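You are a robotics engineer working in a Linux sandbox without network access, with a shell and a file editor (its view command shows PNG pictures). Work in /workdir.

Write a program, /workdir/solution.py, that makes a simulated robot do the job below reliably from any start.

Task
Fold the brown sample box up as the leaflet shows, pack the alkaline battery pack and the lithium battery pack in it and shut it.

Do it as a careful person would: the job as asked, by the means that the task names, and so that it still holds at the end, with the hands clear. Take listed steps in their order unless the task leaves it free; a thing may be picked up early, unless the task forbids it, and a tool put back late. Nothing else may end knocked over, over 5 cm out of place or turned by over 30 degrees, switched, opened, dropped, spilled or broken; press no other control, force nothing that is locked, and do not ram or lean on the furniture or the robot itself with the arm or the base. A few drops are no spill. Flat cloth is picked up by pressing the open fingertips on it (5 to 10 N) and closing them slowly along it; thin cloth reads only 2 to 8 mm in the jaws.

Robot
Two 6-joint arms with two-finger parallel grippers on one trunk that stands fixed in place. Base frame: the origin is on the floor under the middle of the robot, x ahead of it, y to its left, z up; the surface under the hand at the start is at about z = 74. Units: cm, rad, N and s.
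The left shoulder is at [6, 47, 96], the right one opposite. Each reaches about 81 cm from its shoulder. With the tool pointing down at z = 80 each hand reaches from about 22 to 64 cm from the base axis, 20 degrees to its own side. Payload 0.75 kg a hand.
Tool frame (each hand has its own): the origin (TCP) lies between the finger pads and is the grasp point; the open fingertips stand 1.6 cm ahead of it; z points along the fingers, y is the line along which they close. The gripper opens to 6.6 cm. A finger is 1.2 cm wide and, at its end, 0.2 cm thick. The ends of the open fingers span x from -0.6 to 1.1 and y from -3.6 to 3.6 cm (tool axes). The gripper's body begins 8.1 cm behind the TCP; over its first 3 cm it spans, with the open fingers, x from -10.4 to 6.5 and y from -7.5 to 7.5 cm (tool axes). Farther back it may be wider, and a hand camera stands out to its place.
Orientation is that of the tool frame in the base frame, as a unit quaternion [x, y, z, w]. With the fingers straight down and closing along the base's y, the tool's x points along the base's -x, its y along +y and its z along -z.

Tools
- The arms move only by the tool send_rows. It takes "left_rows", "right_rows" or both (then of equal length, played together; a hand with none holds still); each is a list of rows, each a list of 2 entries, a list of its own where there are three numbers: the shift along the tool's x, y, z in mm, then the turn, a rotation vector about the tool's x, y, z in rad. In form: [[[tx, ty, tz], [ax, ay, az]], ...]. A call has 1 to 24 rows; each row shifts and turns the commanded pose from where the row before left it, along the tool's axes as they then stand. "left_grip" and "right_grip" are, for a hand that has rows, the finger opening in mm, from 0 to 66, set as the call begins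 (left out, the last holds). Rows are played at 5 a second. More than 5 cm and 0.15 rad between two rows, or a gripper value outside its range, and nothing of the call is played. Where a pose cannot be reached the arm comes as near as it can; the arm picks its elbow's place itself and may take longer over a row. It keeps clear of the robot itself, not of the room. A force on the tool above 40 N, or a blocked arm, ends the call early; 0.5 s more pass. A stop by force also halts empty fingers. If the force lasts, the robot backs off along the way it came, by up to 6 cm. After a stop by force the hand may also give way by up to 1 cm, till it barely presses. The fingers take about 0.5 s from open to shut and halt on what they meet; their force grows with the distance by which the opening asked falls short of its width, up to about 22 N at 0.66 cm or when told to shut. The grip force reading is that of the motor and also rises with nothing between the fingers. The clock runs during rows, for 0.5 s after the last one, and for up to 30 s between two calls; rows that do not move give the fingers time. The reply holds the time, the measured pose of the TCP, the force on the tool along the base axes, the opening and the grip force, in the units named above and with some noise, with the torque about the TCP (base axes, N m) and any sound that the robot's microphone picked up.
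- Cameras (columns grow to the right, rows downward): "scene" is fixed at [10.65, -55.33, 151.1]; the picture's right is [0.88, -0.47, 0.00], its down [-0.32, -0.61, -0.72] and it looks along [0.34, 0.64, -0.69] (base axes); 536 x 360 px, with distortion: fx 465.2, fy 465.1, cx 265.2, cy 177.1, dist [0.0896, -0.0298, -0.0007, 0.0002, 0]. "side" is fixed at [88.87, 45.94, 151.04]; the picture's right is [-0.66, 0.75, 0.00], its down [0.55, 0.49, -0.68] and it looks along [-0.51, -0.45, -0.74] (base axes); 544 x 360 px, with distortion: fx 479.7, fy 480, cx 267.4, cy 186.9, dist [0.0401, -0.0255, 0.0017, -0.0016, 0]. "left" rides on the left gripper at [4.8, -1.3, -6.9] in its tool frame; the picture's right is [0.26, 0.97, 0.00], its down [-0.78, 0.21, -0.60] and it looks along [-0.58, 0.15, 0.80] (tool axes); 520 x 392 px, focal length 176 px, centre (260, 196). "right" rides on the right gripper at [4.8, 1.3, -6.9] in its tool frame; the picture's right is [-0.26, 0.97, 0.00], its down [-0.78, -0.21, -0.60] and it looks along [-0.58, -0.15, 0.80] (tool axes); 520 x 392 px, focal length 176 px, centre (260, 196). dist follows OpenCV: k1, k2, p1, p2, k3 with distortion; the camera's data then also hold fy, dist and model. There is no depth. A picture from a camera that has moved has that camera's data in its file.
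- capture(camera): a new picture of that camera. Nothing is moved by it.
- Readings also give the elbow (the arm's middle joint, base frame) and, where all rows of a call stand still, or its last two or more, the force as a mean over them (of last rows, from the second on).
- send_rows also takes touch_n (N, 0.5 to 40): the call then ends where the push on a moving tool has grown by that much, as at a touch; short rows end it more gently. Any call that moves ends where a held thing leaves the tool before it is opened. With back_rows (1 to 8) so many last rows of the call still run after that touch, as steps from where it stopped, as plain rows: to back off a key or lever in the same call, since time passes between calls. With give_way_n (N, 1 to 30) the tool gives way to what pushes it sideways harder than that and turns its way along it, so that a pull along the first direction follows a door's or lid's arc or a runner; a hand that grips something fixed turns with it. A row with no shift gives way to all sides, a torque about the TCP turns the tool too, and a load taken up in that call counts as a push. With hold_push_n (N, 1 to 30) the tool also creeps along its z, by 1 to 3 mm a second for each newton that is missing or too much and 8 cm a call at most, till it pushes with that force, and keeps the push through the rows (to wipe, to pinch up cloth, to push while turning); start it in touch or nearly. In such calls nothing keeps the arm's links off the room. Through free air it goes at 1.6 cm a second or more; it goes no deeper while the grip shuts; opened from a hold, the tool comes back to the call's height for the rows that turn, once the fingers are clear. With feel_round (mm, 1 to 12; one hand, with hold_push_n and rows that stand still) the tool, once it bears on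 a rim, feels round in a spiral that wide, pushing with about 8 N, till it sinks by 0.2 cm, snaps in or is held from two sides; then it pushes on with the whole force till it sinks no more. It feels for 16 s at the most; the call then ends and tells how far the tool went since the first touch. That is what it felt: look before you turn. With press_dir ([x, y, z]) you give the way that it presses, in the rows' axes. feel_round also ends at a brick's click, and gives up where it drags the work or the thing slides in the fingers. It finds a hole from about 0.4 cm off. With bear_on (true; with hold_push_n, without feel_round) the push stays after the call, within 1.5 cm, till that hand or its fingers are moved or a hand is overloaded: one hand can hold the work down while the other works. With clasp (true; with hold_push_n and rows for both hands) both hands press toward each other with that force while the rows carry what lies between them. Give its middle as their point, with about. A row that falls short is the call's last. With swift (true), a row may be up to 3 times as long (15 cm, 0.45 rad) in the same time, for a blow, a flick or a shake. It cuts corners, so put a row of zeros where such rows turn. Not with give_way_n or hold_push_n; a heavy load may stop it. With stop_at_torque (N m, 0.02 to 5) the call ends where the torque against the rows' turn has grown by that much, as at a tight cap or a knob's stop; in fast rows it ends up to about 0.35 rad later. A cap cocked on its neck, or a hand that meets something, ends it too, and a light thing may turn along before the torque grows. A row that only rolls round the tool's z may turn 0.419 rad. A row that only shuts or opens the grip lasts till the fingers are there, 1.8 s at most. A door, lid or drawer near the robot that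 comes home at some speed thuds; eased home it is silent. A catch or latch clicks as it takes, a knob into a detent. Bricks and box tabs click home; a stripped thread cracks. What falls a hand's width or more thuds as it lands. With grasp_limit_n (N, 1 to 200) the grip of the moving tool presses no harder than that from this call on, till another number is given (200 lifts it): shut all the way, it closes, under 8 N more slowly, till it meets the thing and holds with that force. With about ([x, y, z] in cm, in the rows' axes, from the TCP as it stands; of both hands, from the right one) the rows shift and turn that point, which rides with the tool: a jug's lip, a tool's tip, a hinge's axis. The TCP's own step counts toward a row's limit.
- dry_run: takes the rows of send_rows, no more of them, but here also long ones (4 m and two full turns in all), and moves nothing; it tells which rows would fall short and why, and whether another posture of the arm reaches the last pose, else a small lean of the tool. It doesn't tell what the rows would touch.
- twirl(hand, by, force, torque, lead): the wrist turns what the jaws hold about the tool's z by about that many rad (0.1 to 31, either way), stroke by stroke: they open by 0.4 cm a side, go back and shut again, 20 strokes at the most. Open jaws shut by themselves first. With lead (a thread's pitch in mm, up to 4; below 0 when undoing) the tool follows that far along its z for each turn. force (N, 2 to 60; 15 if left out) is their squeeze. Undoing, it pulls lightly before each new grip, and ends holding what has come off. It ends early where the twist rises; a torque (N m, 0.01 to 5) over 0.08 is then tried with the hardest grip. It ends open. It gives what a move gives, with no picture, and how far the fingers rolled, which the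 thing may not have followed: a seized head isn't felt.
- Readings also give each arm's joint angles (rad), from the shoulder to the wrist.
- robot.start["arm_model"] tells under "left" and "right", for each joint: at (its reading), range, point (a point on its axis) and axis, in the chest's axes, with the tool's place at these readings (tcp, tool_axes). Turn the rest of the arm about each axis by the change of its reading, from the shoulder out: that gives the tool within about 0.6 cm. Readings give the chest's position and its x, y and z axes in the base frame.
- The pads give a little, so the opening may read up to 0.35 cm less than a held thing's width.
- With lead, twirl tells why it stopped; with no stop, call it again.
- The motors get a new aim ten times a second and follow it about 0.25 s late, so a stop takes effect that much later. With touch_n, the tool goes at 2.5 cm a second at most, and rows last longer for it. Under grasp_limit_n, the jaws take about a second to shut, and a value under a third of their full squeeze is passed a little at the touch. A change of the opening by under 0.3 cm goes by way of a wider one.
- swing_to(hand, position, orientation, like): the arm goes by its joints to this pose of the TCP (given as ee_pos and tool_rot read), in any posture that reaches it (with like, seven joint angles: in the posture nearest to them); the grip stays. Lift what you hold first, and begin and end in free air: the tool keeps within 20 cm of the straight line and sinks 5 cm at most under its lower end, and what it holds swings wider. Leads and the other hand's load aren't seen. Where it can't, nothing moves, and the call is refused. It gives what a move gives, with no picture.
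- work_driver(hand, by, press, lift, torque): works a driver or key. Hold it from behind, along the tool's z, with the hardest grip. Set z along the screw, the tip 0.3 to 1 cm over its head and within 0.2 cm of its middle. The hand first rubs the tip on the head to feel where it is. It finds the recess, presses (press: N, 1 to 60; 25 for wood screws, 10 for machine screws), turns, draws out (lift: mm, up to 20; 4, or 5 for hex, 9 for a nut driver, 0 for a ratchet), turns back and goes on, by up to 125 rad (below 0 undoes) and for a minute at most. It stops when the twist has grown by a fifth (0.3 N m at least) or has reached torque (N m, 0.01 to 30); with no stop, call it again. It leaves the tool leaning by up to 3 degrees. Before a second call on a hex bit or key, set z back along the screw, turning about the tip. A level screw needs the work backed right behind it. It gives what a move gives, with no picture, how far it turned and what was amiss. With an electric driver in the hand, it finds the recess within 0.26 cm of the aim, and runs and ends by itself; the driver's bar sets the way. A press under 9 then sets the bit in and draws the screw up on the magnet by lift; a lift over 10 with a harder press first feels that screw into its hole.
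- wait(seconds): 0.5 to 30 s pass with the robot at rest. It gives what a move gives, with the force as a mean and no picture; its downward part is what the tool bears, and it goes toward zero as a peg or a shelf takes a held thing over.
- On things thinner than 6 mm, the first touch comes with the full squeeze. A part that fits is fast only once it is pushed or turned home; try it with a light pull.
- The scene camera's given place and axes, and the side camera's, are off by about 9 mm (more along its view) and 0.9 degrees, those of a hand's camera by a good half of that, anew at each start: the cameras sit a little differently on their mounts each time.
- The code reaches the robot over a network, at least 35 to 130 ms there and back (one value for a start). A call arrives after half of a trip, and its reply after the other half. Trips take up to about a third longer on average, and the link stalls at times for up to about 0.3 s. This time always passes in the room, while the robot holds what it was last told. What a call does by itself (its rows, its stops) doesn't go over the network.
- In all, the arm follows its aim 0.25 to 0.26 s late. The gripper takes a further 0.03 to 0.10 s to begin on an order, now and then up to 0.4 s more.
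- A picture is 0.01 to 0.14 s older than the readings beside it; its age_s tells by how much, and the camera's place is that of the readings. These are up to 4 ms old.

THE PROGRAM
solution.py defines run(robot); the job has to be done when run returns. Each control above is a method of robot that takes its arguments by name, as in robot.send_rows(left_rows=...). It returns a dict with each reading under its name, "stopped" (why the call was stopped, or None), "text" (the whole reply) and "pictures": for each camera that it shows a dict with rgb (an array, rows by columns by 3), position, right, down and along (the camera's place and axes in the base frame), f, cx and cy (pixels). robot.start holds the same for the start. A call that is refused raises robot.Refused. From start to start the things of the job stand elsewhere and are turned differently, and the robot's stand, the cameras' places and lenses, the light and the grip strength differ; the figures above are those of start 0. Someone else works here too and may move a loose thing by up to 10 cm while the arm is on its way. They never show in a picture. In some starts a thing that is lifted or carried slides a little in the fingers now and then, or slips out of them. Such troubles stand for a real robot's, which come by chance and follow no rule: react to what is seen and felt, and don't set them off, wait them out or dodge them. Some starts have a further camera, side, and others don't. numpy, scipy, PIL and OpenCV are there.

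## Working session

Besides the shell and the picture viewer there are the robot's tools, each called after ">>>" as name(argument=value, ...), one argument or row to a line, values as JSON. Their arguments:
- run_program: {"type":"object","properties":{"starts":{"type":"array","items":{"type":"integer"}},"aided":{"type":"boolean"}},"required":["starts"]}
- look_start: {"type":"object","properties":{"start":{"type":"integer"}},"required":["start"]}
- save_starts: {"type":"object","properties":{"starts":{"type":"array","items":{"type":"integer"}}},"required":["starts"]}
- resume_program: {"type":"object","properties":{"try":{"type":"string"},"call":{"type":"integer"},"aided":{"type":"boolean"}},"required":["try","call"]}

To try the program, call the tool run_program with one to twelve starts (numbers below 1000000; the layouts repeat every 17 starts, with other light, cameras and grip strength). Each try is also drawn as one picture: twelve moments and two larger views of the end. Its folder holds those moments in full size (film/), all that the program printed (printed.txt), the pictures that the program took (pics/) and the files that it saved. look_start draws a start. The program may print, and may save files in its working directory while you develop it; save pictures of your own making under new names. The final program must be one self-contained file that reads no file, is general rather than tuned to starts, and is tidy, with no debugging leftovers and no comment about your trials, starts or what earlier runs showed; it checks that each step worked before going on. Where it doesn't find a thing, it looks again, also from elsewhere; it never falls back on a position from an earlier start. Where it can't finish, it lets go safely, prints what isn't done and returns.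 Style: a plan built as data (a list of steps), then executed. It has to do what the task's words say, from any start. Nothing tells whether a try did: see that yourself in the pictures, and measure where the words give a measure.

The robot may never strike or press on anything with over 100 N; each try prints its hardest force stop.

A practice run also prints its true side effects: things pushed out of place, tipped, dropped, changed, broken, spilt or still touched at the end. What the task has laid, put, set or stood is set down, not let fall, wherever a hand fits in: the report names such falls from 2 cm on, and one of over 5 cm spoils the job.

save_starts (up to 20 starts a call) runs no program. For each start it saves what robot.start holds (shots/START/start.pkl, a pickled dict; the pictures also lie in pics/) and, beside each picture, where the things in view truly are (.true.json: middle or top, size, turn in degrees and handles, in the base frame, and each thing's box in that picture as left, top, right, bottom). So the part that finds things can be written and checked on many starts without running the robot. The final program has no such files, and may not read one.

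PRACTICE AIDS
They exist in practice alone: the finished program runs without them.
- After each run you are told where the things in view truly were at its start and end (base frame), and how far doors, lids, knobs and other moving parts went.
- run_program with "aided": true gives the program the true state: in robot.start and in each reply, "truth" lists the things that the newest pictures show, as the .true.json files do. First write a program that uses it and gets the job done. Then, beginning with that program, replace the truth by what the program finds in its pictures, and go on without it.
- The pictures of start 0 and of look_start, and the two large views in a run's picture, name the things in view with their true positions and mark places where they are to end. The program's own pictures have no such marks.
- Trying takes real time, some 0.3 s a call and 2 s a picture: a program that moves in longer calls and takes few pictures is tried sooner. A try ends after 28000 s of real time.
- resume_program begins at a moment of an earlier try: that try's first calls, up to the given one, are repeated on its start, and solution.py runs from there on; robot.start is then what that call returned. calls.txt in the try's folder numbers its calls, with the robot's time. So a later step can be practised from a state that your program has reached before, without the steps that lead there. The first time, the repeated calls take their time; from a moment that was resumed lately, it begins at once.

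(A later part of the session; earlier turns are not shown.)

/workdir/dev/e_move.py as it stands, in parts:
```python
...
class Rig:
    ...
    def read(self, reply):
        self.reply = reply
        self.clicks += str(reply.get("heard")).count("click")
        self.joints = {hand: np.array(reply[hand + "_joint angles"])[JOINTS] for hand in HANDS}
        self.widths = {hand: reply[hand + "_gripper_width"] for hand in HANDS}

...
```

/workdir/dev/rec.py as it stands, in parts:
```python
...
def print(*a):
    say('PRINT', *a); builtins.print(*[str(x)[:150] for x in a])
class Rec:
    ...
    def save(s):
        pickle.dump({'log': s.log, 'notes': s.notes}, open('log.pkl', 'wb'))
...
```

```bash
cd /workdir/dev; cat h_steps.py
```

```text
# ---------------------------------------------------------------- folding

ROLL, SPRUNG, LATCHED = ("front", "top", "inner"), (52, 55, 63), (89, 80, 99)
LID, SHUT = ("back", "lid", "flap"), (88, 92, 86)
BACKING = Stance(EY, -45, width=4.0)
FLAT, NEAR, FAR, FRONT, BACK = 0, 1, -1, -1, 1
SIDE_WIDTH, LID_LENGTH = 3.75, FLAP_Y - LID_Y
BENCH = 38.0    # this far ahead of the robot both hands reach all round the box


def rolled(angle):
    """The way that a panel of the front wall's roll points when it has turned by this angle in all."""
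    return sind(angle) * EZ - cosd(angle) * EY


def on_roll(angles, along):
    """The point on the inner wall's middle line that lies so far beyond its crease."""
    front, top, inner = np.cumsum(angles)
    return hinge_point("front") + WALL * rolled(front) + (TOP_Y - INNER_Y) * rolled(top) + along * rolled(inner)


def on_lid(back, lid, along, flap=0.0, down=0.0):
    """A point on the lid's outer face, so far from its hinge, or from there so far down the flap."""
    poses = panel_poses({"back": back, "lid": lid, "flap": flap})
    return apply(poses["flap" if down else "lid"], (0, LID_Y + along + down, 0))


class Folding(Hands):
    """The steps at the card. Each makes one attempt and then looks what has come of it."""

    seated, lid_set = False, 0

    def measure_room(self):
        """The blank as it lies shows where the table is free: how far ahead it is laid out, and its sides are worked."""
        farthest = apply(self.world.box(), EDGE_POINTS)[:, 0].max()
        self.room = {FLAT: np.clip(farthest - 14, 36.8, 39.4), NEAR: np.clip(farthest - 9.5, 39.3, 41),
                     FAR: np.clip(farthest - 14, 36.8, BENCH)}

    def named(self, part, s, *end):
        """The hinge of a part that the box has on its near and on its far side."""
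        return (part, s * int(self.near[0]), *end)

    def angle(self, hinge):
        return self.world.angles()[hinge]

    def varied(self, *values):
        return values[self.attempt % len(values)]

    def stands(self, least, *parts):
        """Whether these parts together have turned far enough; after each attempt a little less will do."""
        total = sum(self.angle(part if part in PANELS and isinstance(part, str) else self.named(*part)) for part in parts)
        return total >= least * (1 - 0.025 * self.attempt)

    def lies_at_bench(self):
        miss = gap(self.world.box(), self.bench(self.room[FLAT]))
        return np.linalg.norm(miss[:2]) < 1.8 and abs(miss[5]) < 0.06

    def bring(self):
        """Draw the box to its place with a fingertip of each hand."""
        goal, presses = self.bench(self.room[FLAT]), dict.fromkeys(HANDS, 8.0)
        spots = {hand: min((np.array([x, y, CARD]) for x in (0, -5, 5)),
                           key=lambda spot: max(abs(apply(self.world.box(), spot)[0] - BENCH), 6))
                 for hand, y in ((self.bow, -10 if self.angle("front") < 10 else -1), (self.stern, 19))}
        for hand in sorted(HANDS, key=lambda hand: hand not in self.holding):
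            self.follow(hand, *self.rise(hand, 9),
                        self.touch(hand, apply(self.world.box(), spots[hand] + 8 * EZ), 4.0, by_joints=True), width=0)
            self.look(hand)
        start = self.world.box()
        self.rig.move({hand: [self.touch(hand, apply(start, spot + EZ), 2.0), self.touch(hand, apply(start, spot), 0.5),
                              self.touch(hand, apply(start, spot), 0.5, -presses[hand] * EZ)] for hand, spot in spots.items()})
        miss = gap(start, goal)
        count = int(np.linalg.norm(miss[:2]) + 25 * abs(miss[5])) // 5 + 1
        for shares in np.linspace(0, 1, 5 * count + 1)[1:].reshape(count, 5):
            presses = {hand: press - 0.7 * max(self.rig.reply[hand + "_ft_force"][2] - 18, 0) for hand, press in presses.items()}
            self.rig.move({hand: [self.touch(hand, apply(blend(start, goal, share), spot), 5.0,
                                             4 * unit(apply(goal, spot) - apply(start, spot)) - presses[hand] * EZ)
                                  for share in shares] for hand, spot in spots.items()})
        self.rig.move({hand: self.rise(hand, 9) for hand in HANDS})
        self.world.place_box(*goal[:2, 3], rotvec_of(goal[:3, :3])[2], 1.0, 0.05)
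        self.look(self.bow)
        self.look(self.stern)

    def pin(self, hand, y, room=BENCH):
        """Hold the floor down and draw the box to where the other hand has room."""
        self.hold(hand, 0, y, width=4.5, surface=CARD + PACK[2] * (len(self.world.stowed) == 2))
        self.slide(hand, room)

    def loosen(self, s):
        """Pin a side and tilt the rest up from it: with that leverage friction is enough."""
        side = self.named("side", s)
        station, room = -2.0 * s, self.room[FLAT] if s == NEAR else BENCH + 0.5
        lever = Lever(side, -2 * SIDE_X - SIDE_WIDTH, station)
        stance = Stance(-EY, -28, 7 * lever.out, 5.0 if s == NEAR else 6.6, lever.out)
        self.stand_aside(self.bow, -14)
        self.pin(self.stern, 5.0, room)
        self.approach(self.bow, stance, lever, 0)
        self.hold(self.stern, (SIDE_X + 0.95) * side[1], station, width=0)
        self.hoped = {side: 20}
        self.stroke(self.bow, stance, lever, 0, 48, [(0, self.varied(10, 11, 12.5, 9, 11))], 3)
        self.follow(self.stern, *self.rise(self.stern, 9))
        self.check(self.bow, -14)

    def stand_up(self, s):
        """Overfold a side, so that its crease takes a set, and let it spring back upright. That splays both its ears alike."""
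        side = self.named("side", s)
        lever, top = Lever(side, SIDE_WIDTH, -3.2), 148 - 2 * s + self.varied(0, 5, 10, 10)
        self.hoped = {side: 87, **{self.named("ear", s, e): -22 for e in (FRONT, BACK)}}
        self.stand_aside(self.bow, -14)
        self.pin(self.stern, 2.5, self.room[s])
        stance = Stance(-EY, -25, 10 * lever.out, 6.3 if s == NEAR else 4.5, lever.out)
        self.approach(self.bow, stance, lever, self.angle(side))
        self.stroke(self.bow, stance, lever, self.angle(side), top, [(30, 9), (60, 0)], 5)
        self.check(self.bow, -14)
        self.world.expect(self.named("ear", s, BACK), self.angle(self.named("ear", s, FRONT)), 5)

    def turn_ear(self, s, e):
        """Push an ear round, low down so that its side does not tip in."""
        ear, side, out = self.named("ear", s, e), self.named("side", s), s * self.near
        hand = self.bow if e == FRONT else self.stern
        stance = Stance(e * EY, -25, 7 * out, 4.5, out)

        def ray(angle):
            return cosd(angle) * e * EY - sind(angle) * out

        def tip(angle, height=0.75):
            return (SIDE_X + 0.1) * out + e * EAR_Y * EY + height * EZ + 3.3 * ray(angle - 4 - 10 * abs(sind(angle)))

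        self.hoped = {ear: 88, side: 78}
        self.stand_aside(hand, 14 * e)
        self.pin(self.other(hand), -2.5 * e, self.room[s])
        start, top = self.angle(ear), self.varied(140, 145, 150, 150)
        first = start - 30 if start > 15 else min(start - 30, -50)
        self.come(hand, stance, tip(first, 6))
        self.look(hand)
        self.follow(hand, self.aim(stance, tip(first), 1.5),
                    *[self.aim(stance, tip(a), 0.7, 2 * ray(a + 90)) for a in np.arange(top, start, -15)[::-1]])
        self.rig.wait(5)
        self.follow(hand, *[self.aim(stance, tip(a)) for a in (top - 20, 100, 70)], self.aim(stance, tip(60, 7), 2.0))
        self.check(hand, 14 * e)

    def square_side(self, s):
        """Turning the ears leaves a side leaning out; push it upright again."""
        lever = Lever(self.named("side", s), SIDE_WIDTH, -3.2)
        stance, reach = Stance(-EY, -25, 10 * lever.out, 4.5, lever.out), 0.1 - 0.2 * self.attempt
        self.hoped = {lever.hinge: 86}
        self.stand_aside(self.bow, -14)
        self.pin(self.stern, 2.5)
        self.come(self.bow, stance, lever.pivot + 2.5 * lever.out + 5.5 * EZ)
        self.look(self.bow)
        path = (2.2, 2.7, 2.0, 0), (reach, 2.7, 0.6, 2), (reach, 2.7, 0.6, 2), (1.6, 2.7, 0.8, 0), (1.6, 6.5, 2.0, 0)
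        self.follow(self.bow, *[self.aim(stance, lever.pivot + out * lever.out + up * EZ, pace, -push * lever.out)
                                for out, up, pace, push in path])
        self.check(self.bow, -14)

    def lever_up(self, e):
        """Pin the front or back wall by its crease and tilt the tray up from it by one of its sides."""
        hand, wall, aside = (self.bow, "front", (-14, 10)) if e == FRONT else (self.stern, "back", (30, 18))
        lifter, top = self.other(hand), (40 if e == FRONT else 32) + 3 * self.attempt
        stance = Stance(self.inward[lifter], 47 if e == FRONT else 37, width=2.8)
        spot = SIDE_X * self.near - 2.0 * e * EY + 1.8 * EZ

        def grip(angle, force=0.0):
            tilted = about(hinge_point(wall), -np.radians(angle) * PANELS[wall][2])
            return self.aim_at(tilted @ stance.tool_at(spot), 1.0, force * tilted[:3, 2])

        self.hoped = {wall: 0.63 * (top - 12)}
        self.stand_aside(lifter, -14 * e)
        self.hold(hand, 0, e * (END_Y + 1.1), width=2.4, back=38)
        self.slide(hand, BENCH)
        self.come(lifter, stance, spot - 4.5 * stance.rot[:, 2])
        self.look(lifter)
        self.follow(lifter, grip(0))
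        self.follow(lifter, *[grip(0)] * 4, width=0)
        self.follow(lifter, *[grip(angle, 3) for angle in np.linspace(0, top, 6)[1:]])
        self.rig.wait(5)
        self.follow(lifter, grip(0.6 * top))
        self.stand_aside(hand, *aside)
        self.follow(lifter, grip(0.3 * top), grip(0))
        self.follow(lifter, *[grip(0)] * 3, self.aim(stance, spot - 4.5 * stance.rot[:, 2], 1.5), width=2.4)
        self.check(hand, *aside)

    def raise_front(self):
        """Get a finger under the end of the roll and fold the front wall up with it."""
        lever = Lever("front", 7.77)
        stance = Stance(self.near, 0, 20 * lever.out, 4.5, lever.out)
        self.hoped = {"front": 45, "top": 0, "inner": 0}
        self.stand_aside(self.bow, -14)
        self.hold(self.stern, 0, 4.0, width=4.0, back=30)
        self.slide(self.stern, BENCH)
        self.approach(self.bow, stance, lever, self.angle("front"))
        self.stroke(self.bow, stance, lever, self.angle("front"), 92, [(30, 4), (60, 0)], 5)
        self.check(self.bow, -14)

    def front_raised(self):
        return self.stands(38, "front") or self.stands(30, "top", "inner")

    def roll_angles(self):
        return np.array([self.angle(hinge) for hinge in ROLL])

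    def crimp_top(self):
        """Grip the inner wall and bend the roll's top at the fingertips, so that rolling will not load the ears."""
        hand, start, goal = self.bow, self.roll_angles(), np.array([18, 92 + 5 * self.attempt, 7])

        def grip(angles, back=0.0, force=0.0, pace=1.0):
            return self.aim(Stance(self.near, 0, (max(sum(angles), 60) - 90) * EY), on_roll(angles, back - 0.5), pace,
                            -force * rolled(angles[0] + 90))

        self.hoped = {"front": 30, "top": 52, "inner": 0}
        self.hold(self.stern, 0, 5.5, width=4.0, back=35)
        self.come(hand, Stance(self.near, 0, (max(sum(start), 60) - 90) * EY, 3.6), on_roll(start, 5.5))
        self.look(hand)
        self.follow(hand, grip(start))
        self.follow(hand, *[grip(start)] * 4, width=0)
        self.braced(hand, grip(0.7 * start + 0.3 * goal, force=3.5), grip(goal, force=5))
        self.rig.wait(5)
        rest = np.array([22, 0.63 * (goal[1] - 10), 0])
        self.braced(hand, grip(rest))
        self.follow(hand, *[grip(rest)] * 3, grip(rest, 6.0, pace=2.0), width=3.4)
        self.check(hand, -14, spread=5)

    def set_front(self):
        """Crimping has drawn the front wall down; fold it up again."""
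        lever = Lever("front", 4.0)
        stance = Stance(self.near, 0, 15 * lever.out, 6.0, lever.out)
        overhang = max(lever.edge(self.angle("front"))[1] - on_roll(self.roll_angles(), 3.7)[1], 0)
        self.hoped = {"front": 50}
        self.stand_aside(self.bow, -14)
        self.hold(self.stern, 0, 5.5, width=4.0, back=35)
        self.approach(self.bow, stance, lever, self.angle("front"), overhang)
        self.stroke(self.bow, stance, lever, self.angle("front"), self.varied(84, 89, 94), [(30, 7), (60, 0)], 5, overhang)
        self.check(self.bow, -14)

    def lock_front(self):
        """One finger rolls the inner wall over while the other backs the front wall; then they squeeze its tabs home."""
        hand, start, clicks = self.bow, self.roll_angles(), self.rig.clicks
        rolling, away = Stance(self.near, 0, -42 * EY, 3.1, EY), -rolled(sum(start) + 90)
        first, curled = on_roll(start, 2.4) + 0.15 * away, 0.8 * self.stands(90, "top", "inner")

        def astride(lean, outer, width, z, down, inward, pace=0.4):
            return self.aim(Stance(self.near, 0, -lean * EY, width, -EY), (0, outer, z), pace, inward * EY - down * EZ)

        def squeeze(width, z, down, force=200):
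            aim = astride(0, -7.7 if width else -7.45, width, z, down, 0)
            self.rig.move({hand: [aim] * 5}, {hand: width}, grasp_limit_n=force)

        self.hoped = dict(zip(ROLL, SPRUNG))
        self.hold(self.stern, 0, 5.5, width=4.0, back=35)
        self.come(hand, rolling, first + 1.8 * away + 2 * EZ, 11)
        self.look(hand)
        self.braced(hand, self.aim(rolling, first + 1.5 * away), self.aim(rolling, first, 0.6),
                    astride(42, -9.0, 3.1, 2.85 - curled, 1, 4, 0.6))
        self.braced(hand, astride(42, -8.3, 3.1, 2.8 - curled, 1, 4))
        self.braced(hand, astride(25, -8.25, 3.1, 2.9 - curled, 5, 2, 0.6))
        self.braced(hand, astride(10, -8.15, 3.1, 2.6 - curled / 2, 9, 1, 0.6))
        self.braced(hand, astride(0, -8.1, 3.1, 1.9, 10, 1, 0.6))
        for width, z in ((2.2, 1.2), (1.5, 0.8), (0, 0.6)):
            squeeze(width, z, 7)
        self.rig.wait(4)
        for _ in range(5):
            if self.rig.clicks > clicks:
                break
            for width, z, down, force in ((1.4, 0.6, 4, 200), (1.4, 1.7, 0, 200), (0, 1.7, 0, 200), (0, 0.6, 14, 9), (0, 0.6, 10, 200)):
                squeeze(width, z, down, force)
            self.rig.wait(2)
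        self.follow(hand, Aim(self.rig.tool(hand), 1.0), Aim(pose(0.3 * EZ) @ self.rig.tool(hand), 1.0))
        self.follow(hand, *[Aim(self.rig.tool(hand))] * 3, width=3.0)
        self.follow(hand, *self.rise(hand, 7))
        for hinge, angle in zip(ROLL, LATCHED if self.rig.clicks > clicks else SPRUNG):
            self.world.expect(hinge, angle, 3)
        self.hoped = dict(zip(ROLL, LATCHED))
        self.check(hand, -14, spread=3)
        self.seated = False

    def front_locked(self):
        return self.angle("front") > 78 and sum(self.roll_angles()) > 245

    def press_roll(self):
        """Press the locked roll down square, which seats its tabs."""
        stance = Stance(EY, width=3.0)
        self.hoped = dict.fromkeys([*ROLL, ("side", 1), ("side", -1)], 90)
        self.stand_aside(self.stern, 30, 20)
        self.come(self.bow, stance, (0, -7.0, 5.5))
        self.look(self.bow)
        self.follow(self.bow, self.aim(stance, (0, -7.0, 4.2), 1.0), self.aim(stance, (0, -7.0, 4.1), 0.5, -22 * EZ))
        self.rig.wait(2)
        self.follow(self.bow, *self.rise(self.bow, 9))
        self.check(self.bow, -14, spread=2)
        self.seated = True

    def roll_seated(self):
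        return self.seated and self.front_locked()

    def lid_slope(self):
        return self.angle("back") + self.angle("lid")

    def lid_edge(self):
        return apply(panel_poses(self.world.angles())["flap"], (0, 28.5, CARD / 2))

    def lid_lifted(self):
        return self.lid_edge()[2] > 2.0

    def raise_back(self):
        """Get a finger under the lid's end and fold the back wall up with it."""
        hand, stance, lever = self.stern, Stance(self.near, 0, 40 * EY, 5.5, EY), Lever("back", 18.2)
        self.hoped = {"back": 28, "lid": 8, "flap": 0}
        self.stand_aside(hand, 30)
        self.pin(self.bow, 2.0)
        self.come(hand, stance, self.lid_edge() + 2.5 * EY + 3 * EZ)
        self.look(hand)
        _, y, z = self.lid_edge()
        low = max(z - 2.2, 0.3)
        self.follow(hand, self.aim(stance, (0, y + 1.5, low), 1.5), self.aim(stance, (0, y - 1.6, low), 1.0))
        self.braced(hand, *[self.aim(stance, lever.edge(a), 2.0, 1.5 * lever.ray(a + 90))
                            for a in np.linspace(np.degrees(np.arcsin(low / lever.length)) + 5, 100, 10)])
        self.rig.wait(6)
        self.braced(hand, *[self.aim(stance, lever.edge(a)) for a in (80, 60, 40, 22)],
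                    self.aim(stance, lever.edge(22) + 4.5 * EY), self.aim(stance, lever.edge(22) + 5 * EY + 9 * EZ))
        self.check(hand, 30, 20)

    def twist_wing(self, s):
        """Grip a wing by its end and roll the hand about its crease, slanting so that the inner finger clears the lid.

        The lid is raised meanwhile where the wrist would else have to pass through its straight posture."""
        hand, wing, top = self.stern, self.named("wing", s), self.varied(160, 164, 168, 168)

        def lid(rise):
            return panel_poses({"back": self.angle("back") + rise, "lid": self.angle("lid")})["lid"]

        def grip(angle, off=0.0, pace=1.0, raised=True):
            steep = raised * (s == FAR) * (62 - self.lid_slope())
            place = lid(np.interp(angle, (start + 10, max(start + 50, 110)), (0, steep)))
            along, ray = place[:3, 1], cosd(angle) * wing[1] * EX + sind(angle) * place[:3, 2]
            slant = np.interp(angle, (60, 140), (14, 42))
            ahead = -cosd(slant) * along - sind(slant) * ray
            tip = apply(place, (wing[1] * WING_X, 23.0, CARD / 2)) + 2.1 * ray + 0.6 * ahead + off * along
            return self.aim_at(pointing(tip, ahead, s * ray), pace, by_joints=off > 8)

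        self.hoped = {wing: 88, "back": self.angle("back") + 3, "flap": self.angle("flap") - 3}
        self.pin(self.bow, 2.0, self.room[s] - 2.2 * (s == FAR))
        start = self.angle(wing)
        self.follow(hand, *self.rise(hand, 12), grip(start, 10, 3.0))
        self.follow(hand, grip(start, 7.5, 3.0), width=2.6, free=True)
        self.look(hand)
        start = self.angle(wing)
        self.follow(hand, grip(start, 4, 3.0), grip(start))
        self.follow(hand, *[grip(start)] * 4, width=0)
        self.braced(hand, *[grip(a) for a in np.linspace(start, top - 20, 8)[1:]])
        self.braced(hand, grip(top - 10))
        self.braced(hand, grip(top))
        self.rig.wait(5)
        self.braced(hand, *[grip(a) for a in np.linspace(top, 100, 5)[1:]], grip(90, raised=False))
        tool, way = self.rig.tool(hand), (self.world.box() @ lid(0))[:3, 1]
        self.follow(hand, *[Aim(tool)] * 3, Aim(pose(4 * way) @ tool, 1.5), Aim(pose(7 * way) @ tool), width=1.8)
        self.check(hand, 30, 20)

    def crimp_flap(self):
        """Grip the flap and bend it over at the fingertips. The spring that is left in it will hold the lid shut."""
        hand, lever = self.stern, Lever("back", FLAP_Y - END_Y)
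        start = self.lid_slope()
        slope = max(start + self.angle("flap"), 45)

        def grip(angle, slope, along=0.5, force=0.0):
            return self.aim(Stance(self.near, 0, (90 - slope) * EY), self.flap_crease(angle) + along * lever.ray(slope), 1.5,
                            -force * lever.ray(angle + 90))

        self.hoped = {"flap": 60, "back": 20, "lid": 4}
        self.pin(self.bow, 2.0)
        self.come(hand, Stance(self.near, 0, (90 - slope) * EY, 4.5), self.flap_crease(start) + 4.5 * lever.ray(slope - 8), 14)
        self.look(hand)
        self.follow(hand, grip(start, slope))
        self.follow(hand, *[grip(start, slope)] * 4, width=0)
        self.braced(hand, grip(start, slope + 20, force=1.5), grip(18, 125 + 5 * self.attempt, force=1.5))
        self.rig.wait(5)
        self.braced(hand, grip(25, 86))
        self.follow(hand, *[grip(25, 86)] * 3, grip(25, 86, 5.0), width=4)
        self.check(hand, 30, 20)

    def flap_crease(self, slope):
        """Where the flap's crease is when the back wall has turned so far that the lid slopes by this angle."""
        lid = self.angle("lid")
        return apply(panel_poses({"back": slope - lid, "lid": lid})["lid"], hinge_point("flap"))

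    def lid_down(self):
        return self.lid_slope() > 167

    def lid_home(self):
        return self.lid_slope() > 177 - self.attempt

    def shut(self):
        self.expect_lid_shut(20)
        if self.lower_lid():
            self.expect_lid_shut(36)
            if self.tuck_flap():
                self.press_home()
        self.check_lid()

    def shut_tight(self):
        """Press a lid that has crept up down again."""
        self.come(self.stern, BACKING, (0, END_Y + 3, 3), 10)
        self.come(self.bow, self.on_top(5.2), on_lid(90, 90, 13) + 4 * EZ)
        self.look(self.bow)
        self.press_home()
        self.check_lid()

    def expect_lid_shut(self, lid_set):
        """A lid that does not stay shut springs back as far as its crease has taken a set."""
        self.lid_set = max(self.lid_set, lid_set)
        self.hoped, self.feared = dict(zip(LID, SHUT)), [dict(zip(LID, (52, self.lid_set, 62)))]

    def check_lid(self):
        self.let_go()
        self.stand_aside(self.stern, 16, 20)
        self.check(self.bow, -14, 16, spread=4)

    def hold_by_roll(self):
        """Hold the box by the top of its front wall, and draw it to its place."""
        self.hold(self.bow, 0, -7.2, width=4.0, back=38, surface=WALL + CARD)
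        self.slide(self.bow, BENCH)

    def lower_lid(self):
        """Get the fingertips under the lid's end and push it over. Tells whether its wings went between the sides."""
        hand, stance = self.stern, Stance(EY, -60, width=4.0)
        self.stand_aside(hand, 30, 20)
        self.hold_by_roll()
        back, lid = self.angle("back"), self.angle("lid")

        def tip(back, lid):
            slope = back + lid
            return on_lid(back, lid, LID_LENGTH) - 3.2 * rolled(180 - max(slope, 48)) - np.interp(slope, (70, 110), (1.3, 0)) * EZ

        def push(back, lid, pace, force):
            return self.aim(stance, tip(back, lid), pace, force * rolled(90 - back - lid))

        self.come(hand, stance, tip(back, lid) + 6 * EY + 2 * EZ, 12)
        self.follow(hand, self.aim(stance, tip(back, lid) + 4 * EY - 0.7 * EZ), self.aim(stance, tip(back, lid) - 0.7 * EZ, 1.5))
        self.braced(hand, *[push(a, lid, 2.0, 1.5) for a in np.linspace(back, 90, 7)[1:]],
                    *[push(90, a, 2.0, 2) for a in np.linspace(lid, 38, 4)[1:]])
        for angle in (46, 53, 60):
            self.braced(hand, push(90, angle, 0.7, 3))
            if np.linalg.norm(self.where(hand, stance) - tip(90, angle)) > 1.3:
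                return False
        self.rig.wait(4)
        self.world.expect("back", 90, 2)
        self.world.expect("lid", 61, 4)
        return True

    def behind(self, gap, force=0.0, pace=0.6):
        return self.aim(BACKING, (0, END_Y + CARD + gap, 2.8), pace, -force * EY)

    def on_top(self, width):
        """One fingertip on the lid, the other clear of the front wall."""
        return Stance(self.near, 0, -5 * EY, width, EY)

    def tuck_flap(self):
        """Cradle the lid's front edge, push the flap in against the other hand and lead it down behind the front wall.

        Tells whether it went down; a flap that lands on the wall is lifted and pushed in farther."""
        hand, stance = self.bow, Stance(self.near, 0, -17 * EY, 3.4, -EY)

        def spot(lid, flap):
            return on_lid(90, lid, LID_LENGTH, flap, 1.5)

        def cradle(lid, flap, force, pace=0.5, shift=NONE):
            return self.aim(stance, spot(lid, flap) + shift, pace, force * EY - 2 * EZ * (force > 0))

        self.follow(hand, self.aim(*self.holding.pop(hand), 1.0), self.aim(Stance(EY, 40, width=4.0), (0, -13.5, 6), 1.5))
        self.follow(hand, self.aim(stance, (0, -13.5, 12), by_joints=True), width=3.4, free=True)
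        self.look(hand)
        flap = self.angle("flap")
        self.follow(hand, cradle(61, flap, 0, 2.0, 1.5 * EZ - 0.6 * EY), cradle(66, flap, 0))
        self.follow(self.stern, *self.rise(self.stern, 11), self.aim(BACKING, (0, 11, 8)), self.behind(1.6, pace=3.0), self.behind(0))
        for force in (2, 4, 6):
            self.rig.move({hand: [cradle(67, 85, force - 0.5), cradle(70, 104, force)], self.stern: [self.behind(0, 1 + force)]})
            self.follow(hand, cradle(80, 102, force))
            self.follow(hand, self.aim(self.on_top(3.4), on_lid(90, 82, 11.4), 0.4, -2 * EZ))
            if self.where(hand, self.on_top(3.4))[2] < on_lid(90, 82, 11.4)[2] + 0.7:
                self.follow(hand, self.aim(self.on_top(3.4), on_lid(90, 82, 12.9), 0.5, -2 * EZ))
                self.follow(hand, self.aim(self.on_top(5.2), on_lid(90, 84, 13), 0.5, -2 * EZ), width=5.2)
                return True
            self.follow(hand, cradle(66, 80, 0))
        return False

    def press_home(self):
        """Hold the lid down and the back wall upright till their creases have given."""
        self.expect_lid_shut(52)
        self.rig.move({self.bow: [self.aim(self.on_top(5.2), on_lid(90, 90, 13), 0.5, -8 * EZ)], self.stern: [self.behind(0, 4)]})
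        self.rig.wait(30)
        self.follow(self.bow, *self.rise(self.bow, 10))
        self.follow(self.stern, self.behind(0, 1, 0.1), self.behind(1, pace=0.15), self.behind(3, pace=1.0))

    def let_go(self):
        """Open the fingers a little and back both hands off, first along their fingers and then up."""
        for hand in sorted(HANDS, key=lambda hand: hand in self.holding):
            tool = self.rig.tool(hand)
            if hand not in self.holding and tool[2, 3] < TABLE_Z + 18:
                self.follow(hand, *[Aim(tool)] * 3, Aim(tool @ pose(-5 * EZ), 1.5), width=min(self.rig.widths[hand] + 1.2, 6.6))
            if aims := self.rise(hand, 12):
                self.follow(hand, *aims)
```

```bash
cd /workdir/dev; cat [a-z]_*.py > /tmp/clean.py; python3 - <<'E'
import ast,re,collections
src=open('/tmp/clean.py').read(); t=ast.parse(src)
names=collections.Counter(re.findall(r'[A-Za-z_]\w*',src))
for n in ast.walk(t):
    if isinstance(n,(ast.FunctionDef,ast.ClassDef)) and names[n.name]<2: print('unused def',n.name)
    if isinstance(n,ast.Name) and isinstance(n.ctx,ast.Store) and names[n.id]<2 and n.id!='_': print('unused name',n.id,n.lineno)
    if isinstance(n,ast.Attribute) and isinstance(n.ctx,ast.Store) and names[n.attr]<2: print('unused attr',n.attr,n.lineno)
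for f in ast.walk(t):
    if isinstance(f,ast.FunctionDef):
        loads={n.id for n in ast.walk(f) if isinstance(n,ast.Name) and isinstance(n.ctx,ast.Load)}
        stores={n.id for n in ast.walk(f) if isinstance(n,ast.Name) and isinstance(n.ctx,ast.Store)}|{a.arg for a in f.args.args}
        for s in stores-loads-{'_','self'}: print(f.name,'unused local',s)
print(max(len(l) for l in src.splitlines()), sum(len(l)>130 for l in src.splitlines()))
E
python3 -m pyflakes /tmp/clean.py 2>&1 | head; grep -n "#" /tmp/clean.py; grep -n "print\|open(" /tmp/clean.py
```

```text
unused def run
find_box unused local score
138 8
python3.13: No module named pyflakes
23:# ---------------------------------------------------------------- geometry
89:# ---------------------------------------------------------------- the blank
148:# ---------------------------------------------------------------- the arms
201:# ---------------------------------------------------------------- what the robot knows
409:# ---------------------------------------------------------------- seeing the box
630:# ---------------------------------------------------------------- searching the table
730:# ---------------------------------------------------------------- moving
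732:STIFFNESS = np.array([150, 265, 230, 40, 50, 30]) * 100.0    # N cm / rad
911:# ---------------------------------------------------------------- working at the box
1130:# ---------------------------------------------------------------- folding
1137:BENCH = 38.0    # this far ahead of the robot both hands reach all round the box
1630:# ---------------------------------------------------------------- the packs
1853:# ---------------------------------------------------------------- the job
1968:            print(f"{step.words}: {trouble}")
1982:        print("The box is folded, packed and shut.")
1984:        print(f"Stopped: {trouble}. Not done: {'; '.join(todo)}.")
1988:            print(f"The hands could not be taken clear: {trouble}.")
```

```bash
cd /workdir/runs; for d in 058_start*; do echo "$d $(grep -c STEP $d/log.txt) steps; repeats: $(grep STEP $d/log.txt | grep -v 'attempt 0' | awk '{print $2}' | tr '\n' ' ')  unseen $(grep -c UNSEEN $d/log.txt)"; done; grep -h "^STEP\|stopped\|err\[[^]]" 058_start90/log.txt | cut -c1-170 | sed -n 1,80p
```

```text
058_start100 29 steps; repeats: 0 2 7   unseen 0
058_start101 28 steps; repeats: 0 2   unseen 1
058_start79 28 steps; repeats: 0 2   unseen 2
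058_start80 27 steps; repeats: 0   unseen 0
058_start81 28 steps; repeats: 0 25   unseen 1
058_start85 28 steps; repeats: 0 1   unseen 1
058_start86 30 steps; repeats: 0 0 0 0   unseen 0
058_start87 31 steps; repeats: 0 2 12 14 22   unseen 0
058_start88 29 steps; repeats: 0 1 3   unseen 0
058_start90 29 steps; repeats: 0 2 16   unseen 2
058_start95 30 steps; repeats: 0 2 14 24   unseen 1
058_start99 29 steps; repeats: 0 1 20   unseen 2
STEP 0 move the packs out of the way attempt 0 #3 t17 33.8 -14.9 1 | 
STEP 0 move the packs out of the way attempt 1 #23 t41 33.8 -14.9 1 | 
STEP 1 draw the blank within reach attempt 0 #43 t65 33.8 -14.9 1 | 
STEP 2 lift the near side off the table attempt 0 #55 t87 36.6 -2.4 2 | 
   check 0.2 -0.3 0.1 err[s-:-5] #81 t147 36.4 -2.4 0 | s-:16
STEP 2 lift the near side off the table attempt 1 #81 t147 36.4 -2.4 0 | s-:16
   check 0.3 -0.4 0.1 err[s-:-5] #104 t199 36.3 -2.4 -2 | s-:20
STEP 3 lift the far side off the table attempt 0 #104 t199 36.3 -2.4 -2 | s-:20
   check 0.5 -0.3 -0.2 err[T:5 s-:-5] #129 t271 37.7 -1.5 -3 | s+:16 s-:26
STEP 4 fold the far side up attempt 0 #129 t271 37.7 -1.5 -3 | s+:16 s-:26
   look 0.4 -0.3 -0.6 err[T:5 s+:-4] #132 t280 37.7 -1.5 -3 | s+:16 s-:26
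   look 0.4 -0.5 -0.8 err[T:5] #137 t292 36.1 -1.1 -1 | s+:16 s-:26
   check 0.4 -0.3 -0.0 err[T:5] #149 t323 36.1 -1.2 -3 | s+:91 e++:-37 e+-:-37 s-:26
STEP 5 fold the near side up attempt 0 #149 t323 36.1 -1.2 -3 | s+:91 e++:-37 e+-:-37 s-:26
   look 0.5 -0.2 -0.8 err[T:6] #154 t342 38.5 -1.2 -2 | s+:91 e++:-37 e+-:-37 s-:26
   check 0.4 -0.3 -0.3 err[T:5] #166 t375 38.8 -1.0 -1 | s+:90 e++:-37 e+-:-37 s-:87 e-+:-22 e--:-21
STEP 6 turn the near front ear in attempt 0 #166 t375 38.8 -1.0 -1 | s+:90 e++:-37 e+-:-37 s-:87 e-+:-22 e--:-21
   look 0.4 -0.5 -0.4 err[T:5] #169 t387 38.8 -1.0 -1 | s+:90 e++:-37 e+-:-37 s-:87 e-+:-21 e--:-21
   check 0.5 -0.4 -0.5 err[T:4] #179 t410 38.8 -1.1 -1 | s+:90 e++:-37 e+-:-37 s-:78 e-+:-21 e--:90
STEP 7 turn the near back ear in attempt 0 #179 t410 38.8 -1.1 -1 | s+:90 e++:-37 e+-:-37 s-:78 e-+:-21 e--:90
   look 0.3 -0.4 -0.2 err[T:5] #184 t423 38.9 -1.2 -1 | s+:90 e++:-37 e+-:-37 s-:78 e-+:-21 e--:90
   look 0.6 -0.3 -1.4 err[T:5] #188 t433 38.8 -1.3 0 | s+:90 e++:-37 e+-:-37 s-:78 e-+:-21 e--:90
   check 0.4 -0.4 -1.2 err[T:6] #198 t456 38.8 -1.3 0 | s+:90 e++:-37 e+-:-37 s-:79 e-+:88 e--:90
STEP 8 turn the far back ear in attempt 0 #198 t456 38.8 -1.3 0 | s+:90 e++:-37 e+-:-37 s-:79 e-+:88 e--:90
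   look 0.4 -0.4 -0.3 err[T:5] #202 t471 36.5 -1.5 -2 | B:3 s+:90 e++:-37 e+-:-37 s-:79 e-+:88 e--:90
   check 0.4 -0.3 -0.3 err[T:6] #212 t495 36.4 -1.5 -2 | s+:80 e++:92 e+-:-37 s-:79 e-+:88 e--:90
STEP 9 turn the far front ear in attempt 0 #212 t495 36.4 -1.5 -2 | s+:80 e++:92 e+-:-37 s-:79 e-+:88 e--:90
   look 0.4 -0.2 -0.5 err[T:6] #217 t507 36.3 -1.6 -2 | s+:80 e++:92 e+-:-37 s-:79 e-+:88 e--:90
   look 0.4 -0.4 0.1 err[T:6] #222 t518 36.3 -1.6 -2 | s+:80 e++:92 e+-:-37 s-:79 e-+:88 e--:90
   check 0.4 -0.3 -0.3 err[T:6] #232 t542 36.3 -1.6 -2 | s+:78 e++:92 e+-:90 s-:79 e-+:88 e--:90
STEP 10 set the near side upright attempt 0 #232 t542 36.3 -1.6 -2 | s+:78 e++:92 e+-:90 s-:79 e-+:88 e--:90
   look 0.4 -0.3 -0.8 err[T:6] #237 t561 37.3 -1.6 -2 | s+:78 e++:92 e+-:90 s-:79 e-+:88 e--:90
   check 0.4 -0.4 -0.7 err[T:6] #244 t576 37.3 -1.6 -2 | s+:78 e++:92 e+-:90 s-:88 e-+:88 e--:90
STEP 11 set the far side upright attempt 0 #244 t576 37.3 -1.6 -2 | s+:78 e++:92 e+-:90 s-:88 e-+:88 e--:90
   look 0.5 -0.4 -0.1 err[T:6] #247 t588 37.3 -1.6 -2 | s+:78 e++:92 e+-:90 s-:88 e-+:88 e--:90
   check 0.4 -0.4 -0.5 err[T:6] #254 t599 37.3 -1.6 -2 | s+:91 e++:92 e+-:90 s-:88 e-+:88 e--:90
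STEP 12 lift the front wall off the table attempt 0 #254 t599 37.3 -1.6 -2 | s+:91 e++:92 e+-:90 s-:88 e-+:88 e--:90
   look 0.4 -0.3 -0.5 err[T:6] #259 t611 37.3 -1.6 -2 | s+:91 e++:92 e+-:90 s-:88 e-+:88 e--:90
   look 0.4 -0.4 -1.1 err[T:5 I:-4] #263 t618 37.3 -1.6 -2 | s+:91 e++:92 e+-:90 s-:88 e-+:88 e--:90
   check 0.4 -0.2 -0.6 err[I:-6 e-+:8] #275 t641 37.2 -1.4 -3 | F:20 s+:91 e++:92 e+-:89 s-:88 e-+:84 e--:89
STEP 13 fold the front wall up attempt 0 #275 t641 37.2 -1.4 -3 | F:20 s+:91 e++:92 e+-:89 s-:88 e-+:84 e--:89
   look 0.3 -0.3 -0.8 err[I:-6 e-+:8] #278 t651 37.2 -1.4 -3 | F:20 s+:91 e++:92 e+-:89 s-:88 e-+:84 e--:89
   look 0.2 -0.4 0.1 err[I:-5 e-+:7] #283 t660 37.0 -1.2 -3 | F:20 s+:91 e++:92 e+-:89 s-:88 e-+:84 e--:89
   check 0.4 -0.4 -0.2 err[I:-5 e++:4 e-+:6] #291 t678 36.8 -1.2 -3 | F:47 s+:91 e++:92 e+-:90 s-:88 e-+:84 e--:90
STEP 14 crease the front wall's top attempt 0 #291 t678 36.8 -1.2 -3 | F:47 s+:91 e++:92 e+-:90 s-:88 e-+:84 e--:90
   look 0.3 -0.2 -0.9 err[I:-5 e++:4 e-+:6] #294 t686 36.8 -1.2 -3 | F:47 s+:91 e++:92 e+-:90 s-:88 e-+:84 e--:90
   look 0.2 -0.5 -0.3 err[I:-6 e++:5 e-+:5] #298 t691 36.8 -1.2 -3 | F:47 s+:91 e++:92 e+-:90 s-:88 e-+:84 e--:90
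   check 0.4 -0.3 -0.7 err[e++:4 e-+:5] #309 t714 36.7 -1.3 -3 | F:30 T:54 s+:91 e++:91 e+-:90 s-:88 e-+:84 e--:90
STEP 15 fold the front wall up again attempt 0 #309 t714 36.7 -1.3 -3 | F:30 T:54 s+:91 e++:91 e+-:90 s-:88 e-+:84 e--:90
   look UNSEEN 0.3 -0.2 -0.7 err[e++:4 e-+:5] #312 t724 36.8 -1.4 -3 | F:30 T:54 s+:91 e++:91 e+-:90 s-:88 e-+:84 e--:90
   look 0.3 -0.4 -0.9 err[T:-5 e++:5 e-+:5] #316 t724 36.8 -1.4 -3 | F:30 T:54 s+:91 e++:91 e+-:90 s-:88 e-+:84 e--:90
   check 0.4 -0.4 -0.8 err[e++:4 e-+:4] #327 t755 36.5 -1.3 -3 | F:51 T:54 B:3 s+:91 e++:91 e+-:90 s-:88 e-+:84 e--:90
STEP 16 roll the inner wall over the ears till its tabs click attempt 0 #327 t755 36.5 -1.3 -3 | F:51 T:54 B:3 s+:91 e++:91 e+-:90 s-:88 e-+:84 e--:90
   look 0.2 -0.6 -0.6 err[e++:4] #330 t764 36.5 -1.2 -3 | F:51 T:54 B:3 s+:91 e++:91 e+-:90 s-:88 e-+:84 e--:90
  !! 336 stopped in row 2 (right hand): the force on the tool passed its limit at 40 N (the readings are from after the
PRINT roll the inner wall over the ears till its tabs click: a move was stopped: stopped in row 2 (right hand): the force on the tool passed its limit at 40 N (the readin
   check 0.5 -0.2 -0.2 err[T:-17 I:25] #347 t787 36.5 -1.2 -3 | F:52 T:54 B:3 s+:91 e++:91 e+-:90 s-:88 e-+:84 e--:90
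STEP 16 roll the inner wall over the ears till its tabs click attempt 1 #347 t787 36.5 -1.2 -3 | F:52 T:54 B:3 s+:91 e++:91 e+-:90 s-:88 e-+:84 e--:90
   look 0.4 -0.3 -0.3 err[T:-17 I:25 e+-:4] #350 t801 36.5 -1.2 -3 | F:52 T:54 B:3 s+:91 e++:91 e+-:90 s-:88 e-+:84 e--:90
   look 0.2 -0.4 -0.2 err[T:-18 I:25 e+-:4] #354 t810 36.5 -1.2 -3 | F:52 T:54 B:3 s+:91 e++:91 e+-:90 s-:88 e-+:84 e--:90
   check 0.4 -0.2 -0.4 err[T:-5 I:5 e+-:5] #377 t851 36.1 -1.3 -3 | F:89 T:85 I:94 s+:92 e++:91 e+-:90 s-:90 e-+:84 e--:90
STEP 17 lift the lid off the table attempt 0 #377 t851 36.1 -1.3 -3 | F:89 T:85 I:94 s+:92 e++:91 e+-:90 s-:90 e-+:84 e--:90
   look 0.4 -0.3 -0.4 err[T:-5 I:5 e+-:5] #380 t861 36.1 -1.3 -3 | F:89 T:85 I:94 s+:92 e++:91 e+-:90 s-:90 e-+:84 e--:90
   look 0.2 -0.3 -0.5 err[T:-5 I:5 e+-:5] #385 t869 37.7 -1.3 -3 tilt2 | F:89 T:85 I:94 s+:92 e++:91 e+-:90 s-:90 e-+:84 e--:90
   check 0.5 -0.2 -0.6 err[T:-5 I:5 e+-:5] #397 t892 37.2 -1.0 -2 | F:89 T:85 I:94 B:14 s+:92 e++:91 e+-:90 s-:90 e-+:84 e--:90
STEP 18 fold the back wall up with the lid attempt 0 #397 t892 37.2 -1.0 -2 | F:89 T:85 I:94 B:14 s+:92 e++:91 e+-:90 s-:90 e-+:84 e--:90
   look 0.4 -0.2 -0.7 err[T:-6 e+-:5] #400 t899 37.2 -1.0 -2 | F:89 T:85 I:94 B:14 s+:92 e++:91 e+-:90 s-:90 e-+:84 e--:90
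   look 0.3 -0.2 -0.6 err[T:-5 e+-:5] #404 t908 37.3 -1.0 -2 | F:89 T:85 I:94 B:13 s+:92 e++:91 e+-:90 s-:90 e-+:84 e--:90
   check 0.5 -0.3 -0.5 err[T:-7 e+-:5] #413 t931 37.1 -1.4 -2 | F:89 T:85 I:94 B:33 s+:92 e++:91 e+-:90 s-:90 e-+:88 e--:90
STEP 19 press the front wall's roll down square attempt 0 #413 t931 37.1 -1.4 -2 | F:89 T:85 I:94 B:33 s+:92 e++:91 e+-:90 s-:90 e-+:88 e--:90
   look 0.4 -0.4 -0.6 err[T:-6 e+-:5] #416 t940 37.1 -1.4 -2 | F:89 T:85 I:94 B:34 s+:92 e++:91 e+-:90 s-:90 e-+:88 e--:90
   check 0.4 -0.4 -1.0 err[T:-16 I:13 e+-:4 e--:-5] #424 t951 37.1 -1.6 -2 | F:89 T:95 I:84 B:35 s+:92 e++:91 e+-:90 s-:90 e-+:88 e--:90
STEP 20 fold the near wing in attempt 0 #424 t951 37.1 -1.6 -2 | F:89 T:95 I:84 B:35 s+:92 e++:91 e+-:90 s-:90 e-+:88 e--:90
   look 0.4 -0.3 -1.0 err[T:-16 I:13 e+-:4 e--:-5] #427 t958 37.1 -1.6 -2 | F:89 T:95 I:84 B:35 s+:92 e++:91 e+-:90 s-:90 e-+:88 e--:90
   look 0.4 -0.2 -1.0 err[T:-15 I:13 e+-:4 e--:-5] #432 t970 38.4 -1.6 -1 | F:89 T:95 I:84 B:36 s+:92 e++:91 e+-:90 s-:90 e-+:88 e--:90
   check 0.5 -0.3 -0.4 err[T:-15 I:12 e+-:4 e--:-5] #446 t997 38.1 -1.8 -2 | F:89 T:95 I:84 B:37 s+:92 e++:91 e+-:90 s-:90 w-:88 e-+:88 e--:90
STEP 21 fold the far wing in attempt 0 #446 t997 38.1 -1.8 -2 | F:89 T:95 I:84 B:37 s+:92 e++:91 e+-:90 s-:90 w-:88 e-+:88 e--:90
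   look 0.6 0.0 -0.1 err[T:-15 I:11 e+-:4 e--:-5] #450 t1008 34.3 -2.3 -3 | F:89 T:95 I:84 B:38 s+:92 e++:91 e+-:90 s-:90 w-:88 e-+:88 e--:90
   check 0.5 -0.3 -0.5 err[T:-16 I:10 e+-:4 e--:-5] #465 t1042 34.6 -2.1 -3 | F:89 T:95 I:84 B:38 s+:92 w+:89 e++:91 e+-:90 s-:90 w-:88 e-+:88 e--:90
STEP 22 fold the flap attempt 0 #465 t1042 34.6 -2.1 -3 | F:89 T:95 I:84 B:38 s+:92 w+:89 e++:91 e+-:90 s-:90 w-:88 e-+:88 e--:90
```

```bash
cd /workdir; ls; ls v | head -40; ls runs/058_start86 runs/058_start86/film; python3 - <<'E'
from PIL import Image
import glob
f=sorted(glob.glob('/workdir/runs/058_start86/film/*'))
im=Image.open(f[-1]); print(f[-1],im.size)
E
```

```text
__pycache__
dev
pics
runs
shots
solution.py
start0
v
a.png
all_left_0.png
all_left_1.png
all_right_0.png
all_right_1.png
all_scene_0.png
all_scene_1.png
all_side_0.png
all_side_1.png
b.png
ortho.png
s0_left.png
s0_right.png
s0_scene.png
s0_side.png
runs/058_start86:
calls.txt
film
film.png
log.pkl
log.txt
pics
printed.txt
solution.py

runs/058_start86/film:
00_0s.png
01_48s.png
02_96s.png
03_137s.png
04_202s.png
05_289s.png
06_451s.png
07_640s.png
08_841s.png
09_984s.png
10_1155s.png
11_1262s.png
/workdir/runs/058_start86/film/11_1262s.png (640, 400)
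```

```bash
cd /workdir; python3 - <<'E'
from PIL import Image
im=Image.open('start0/pics/000_scene.png'); print(im.size)
a=Image.open('runs/058_start86/film/11_1262s.png').crop((90,0,400,240)).resize((1240,960),Image.LANCZOS); a.save('v/a.png')
E
```

```text
(536, 360)
```

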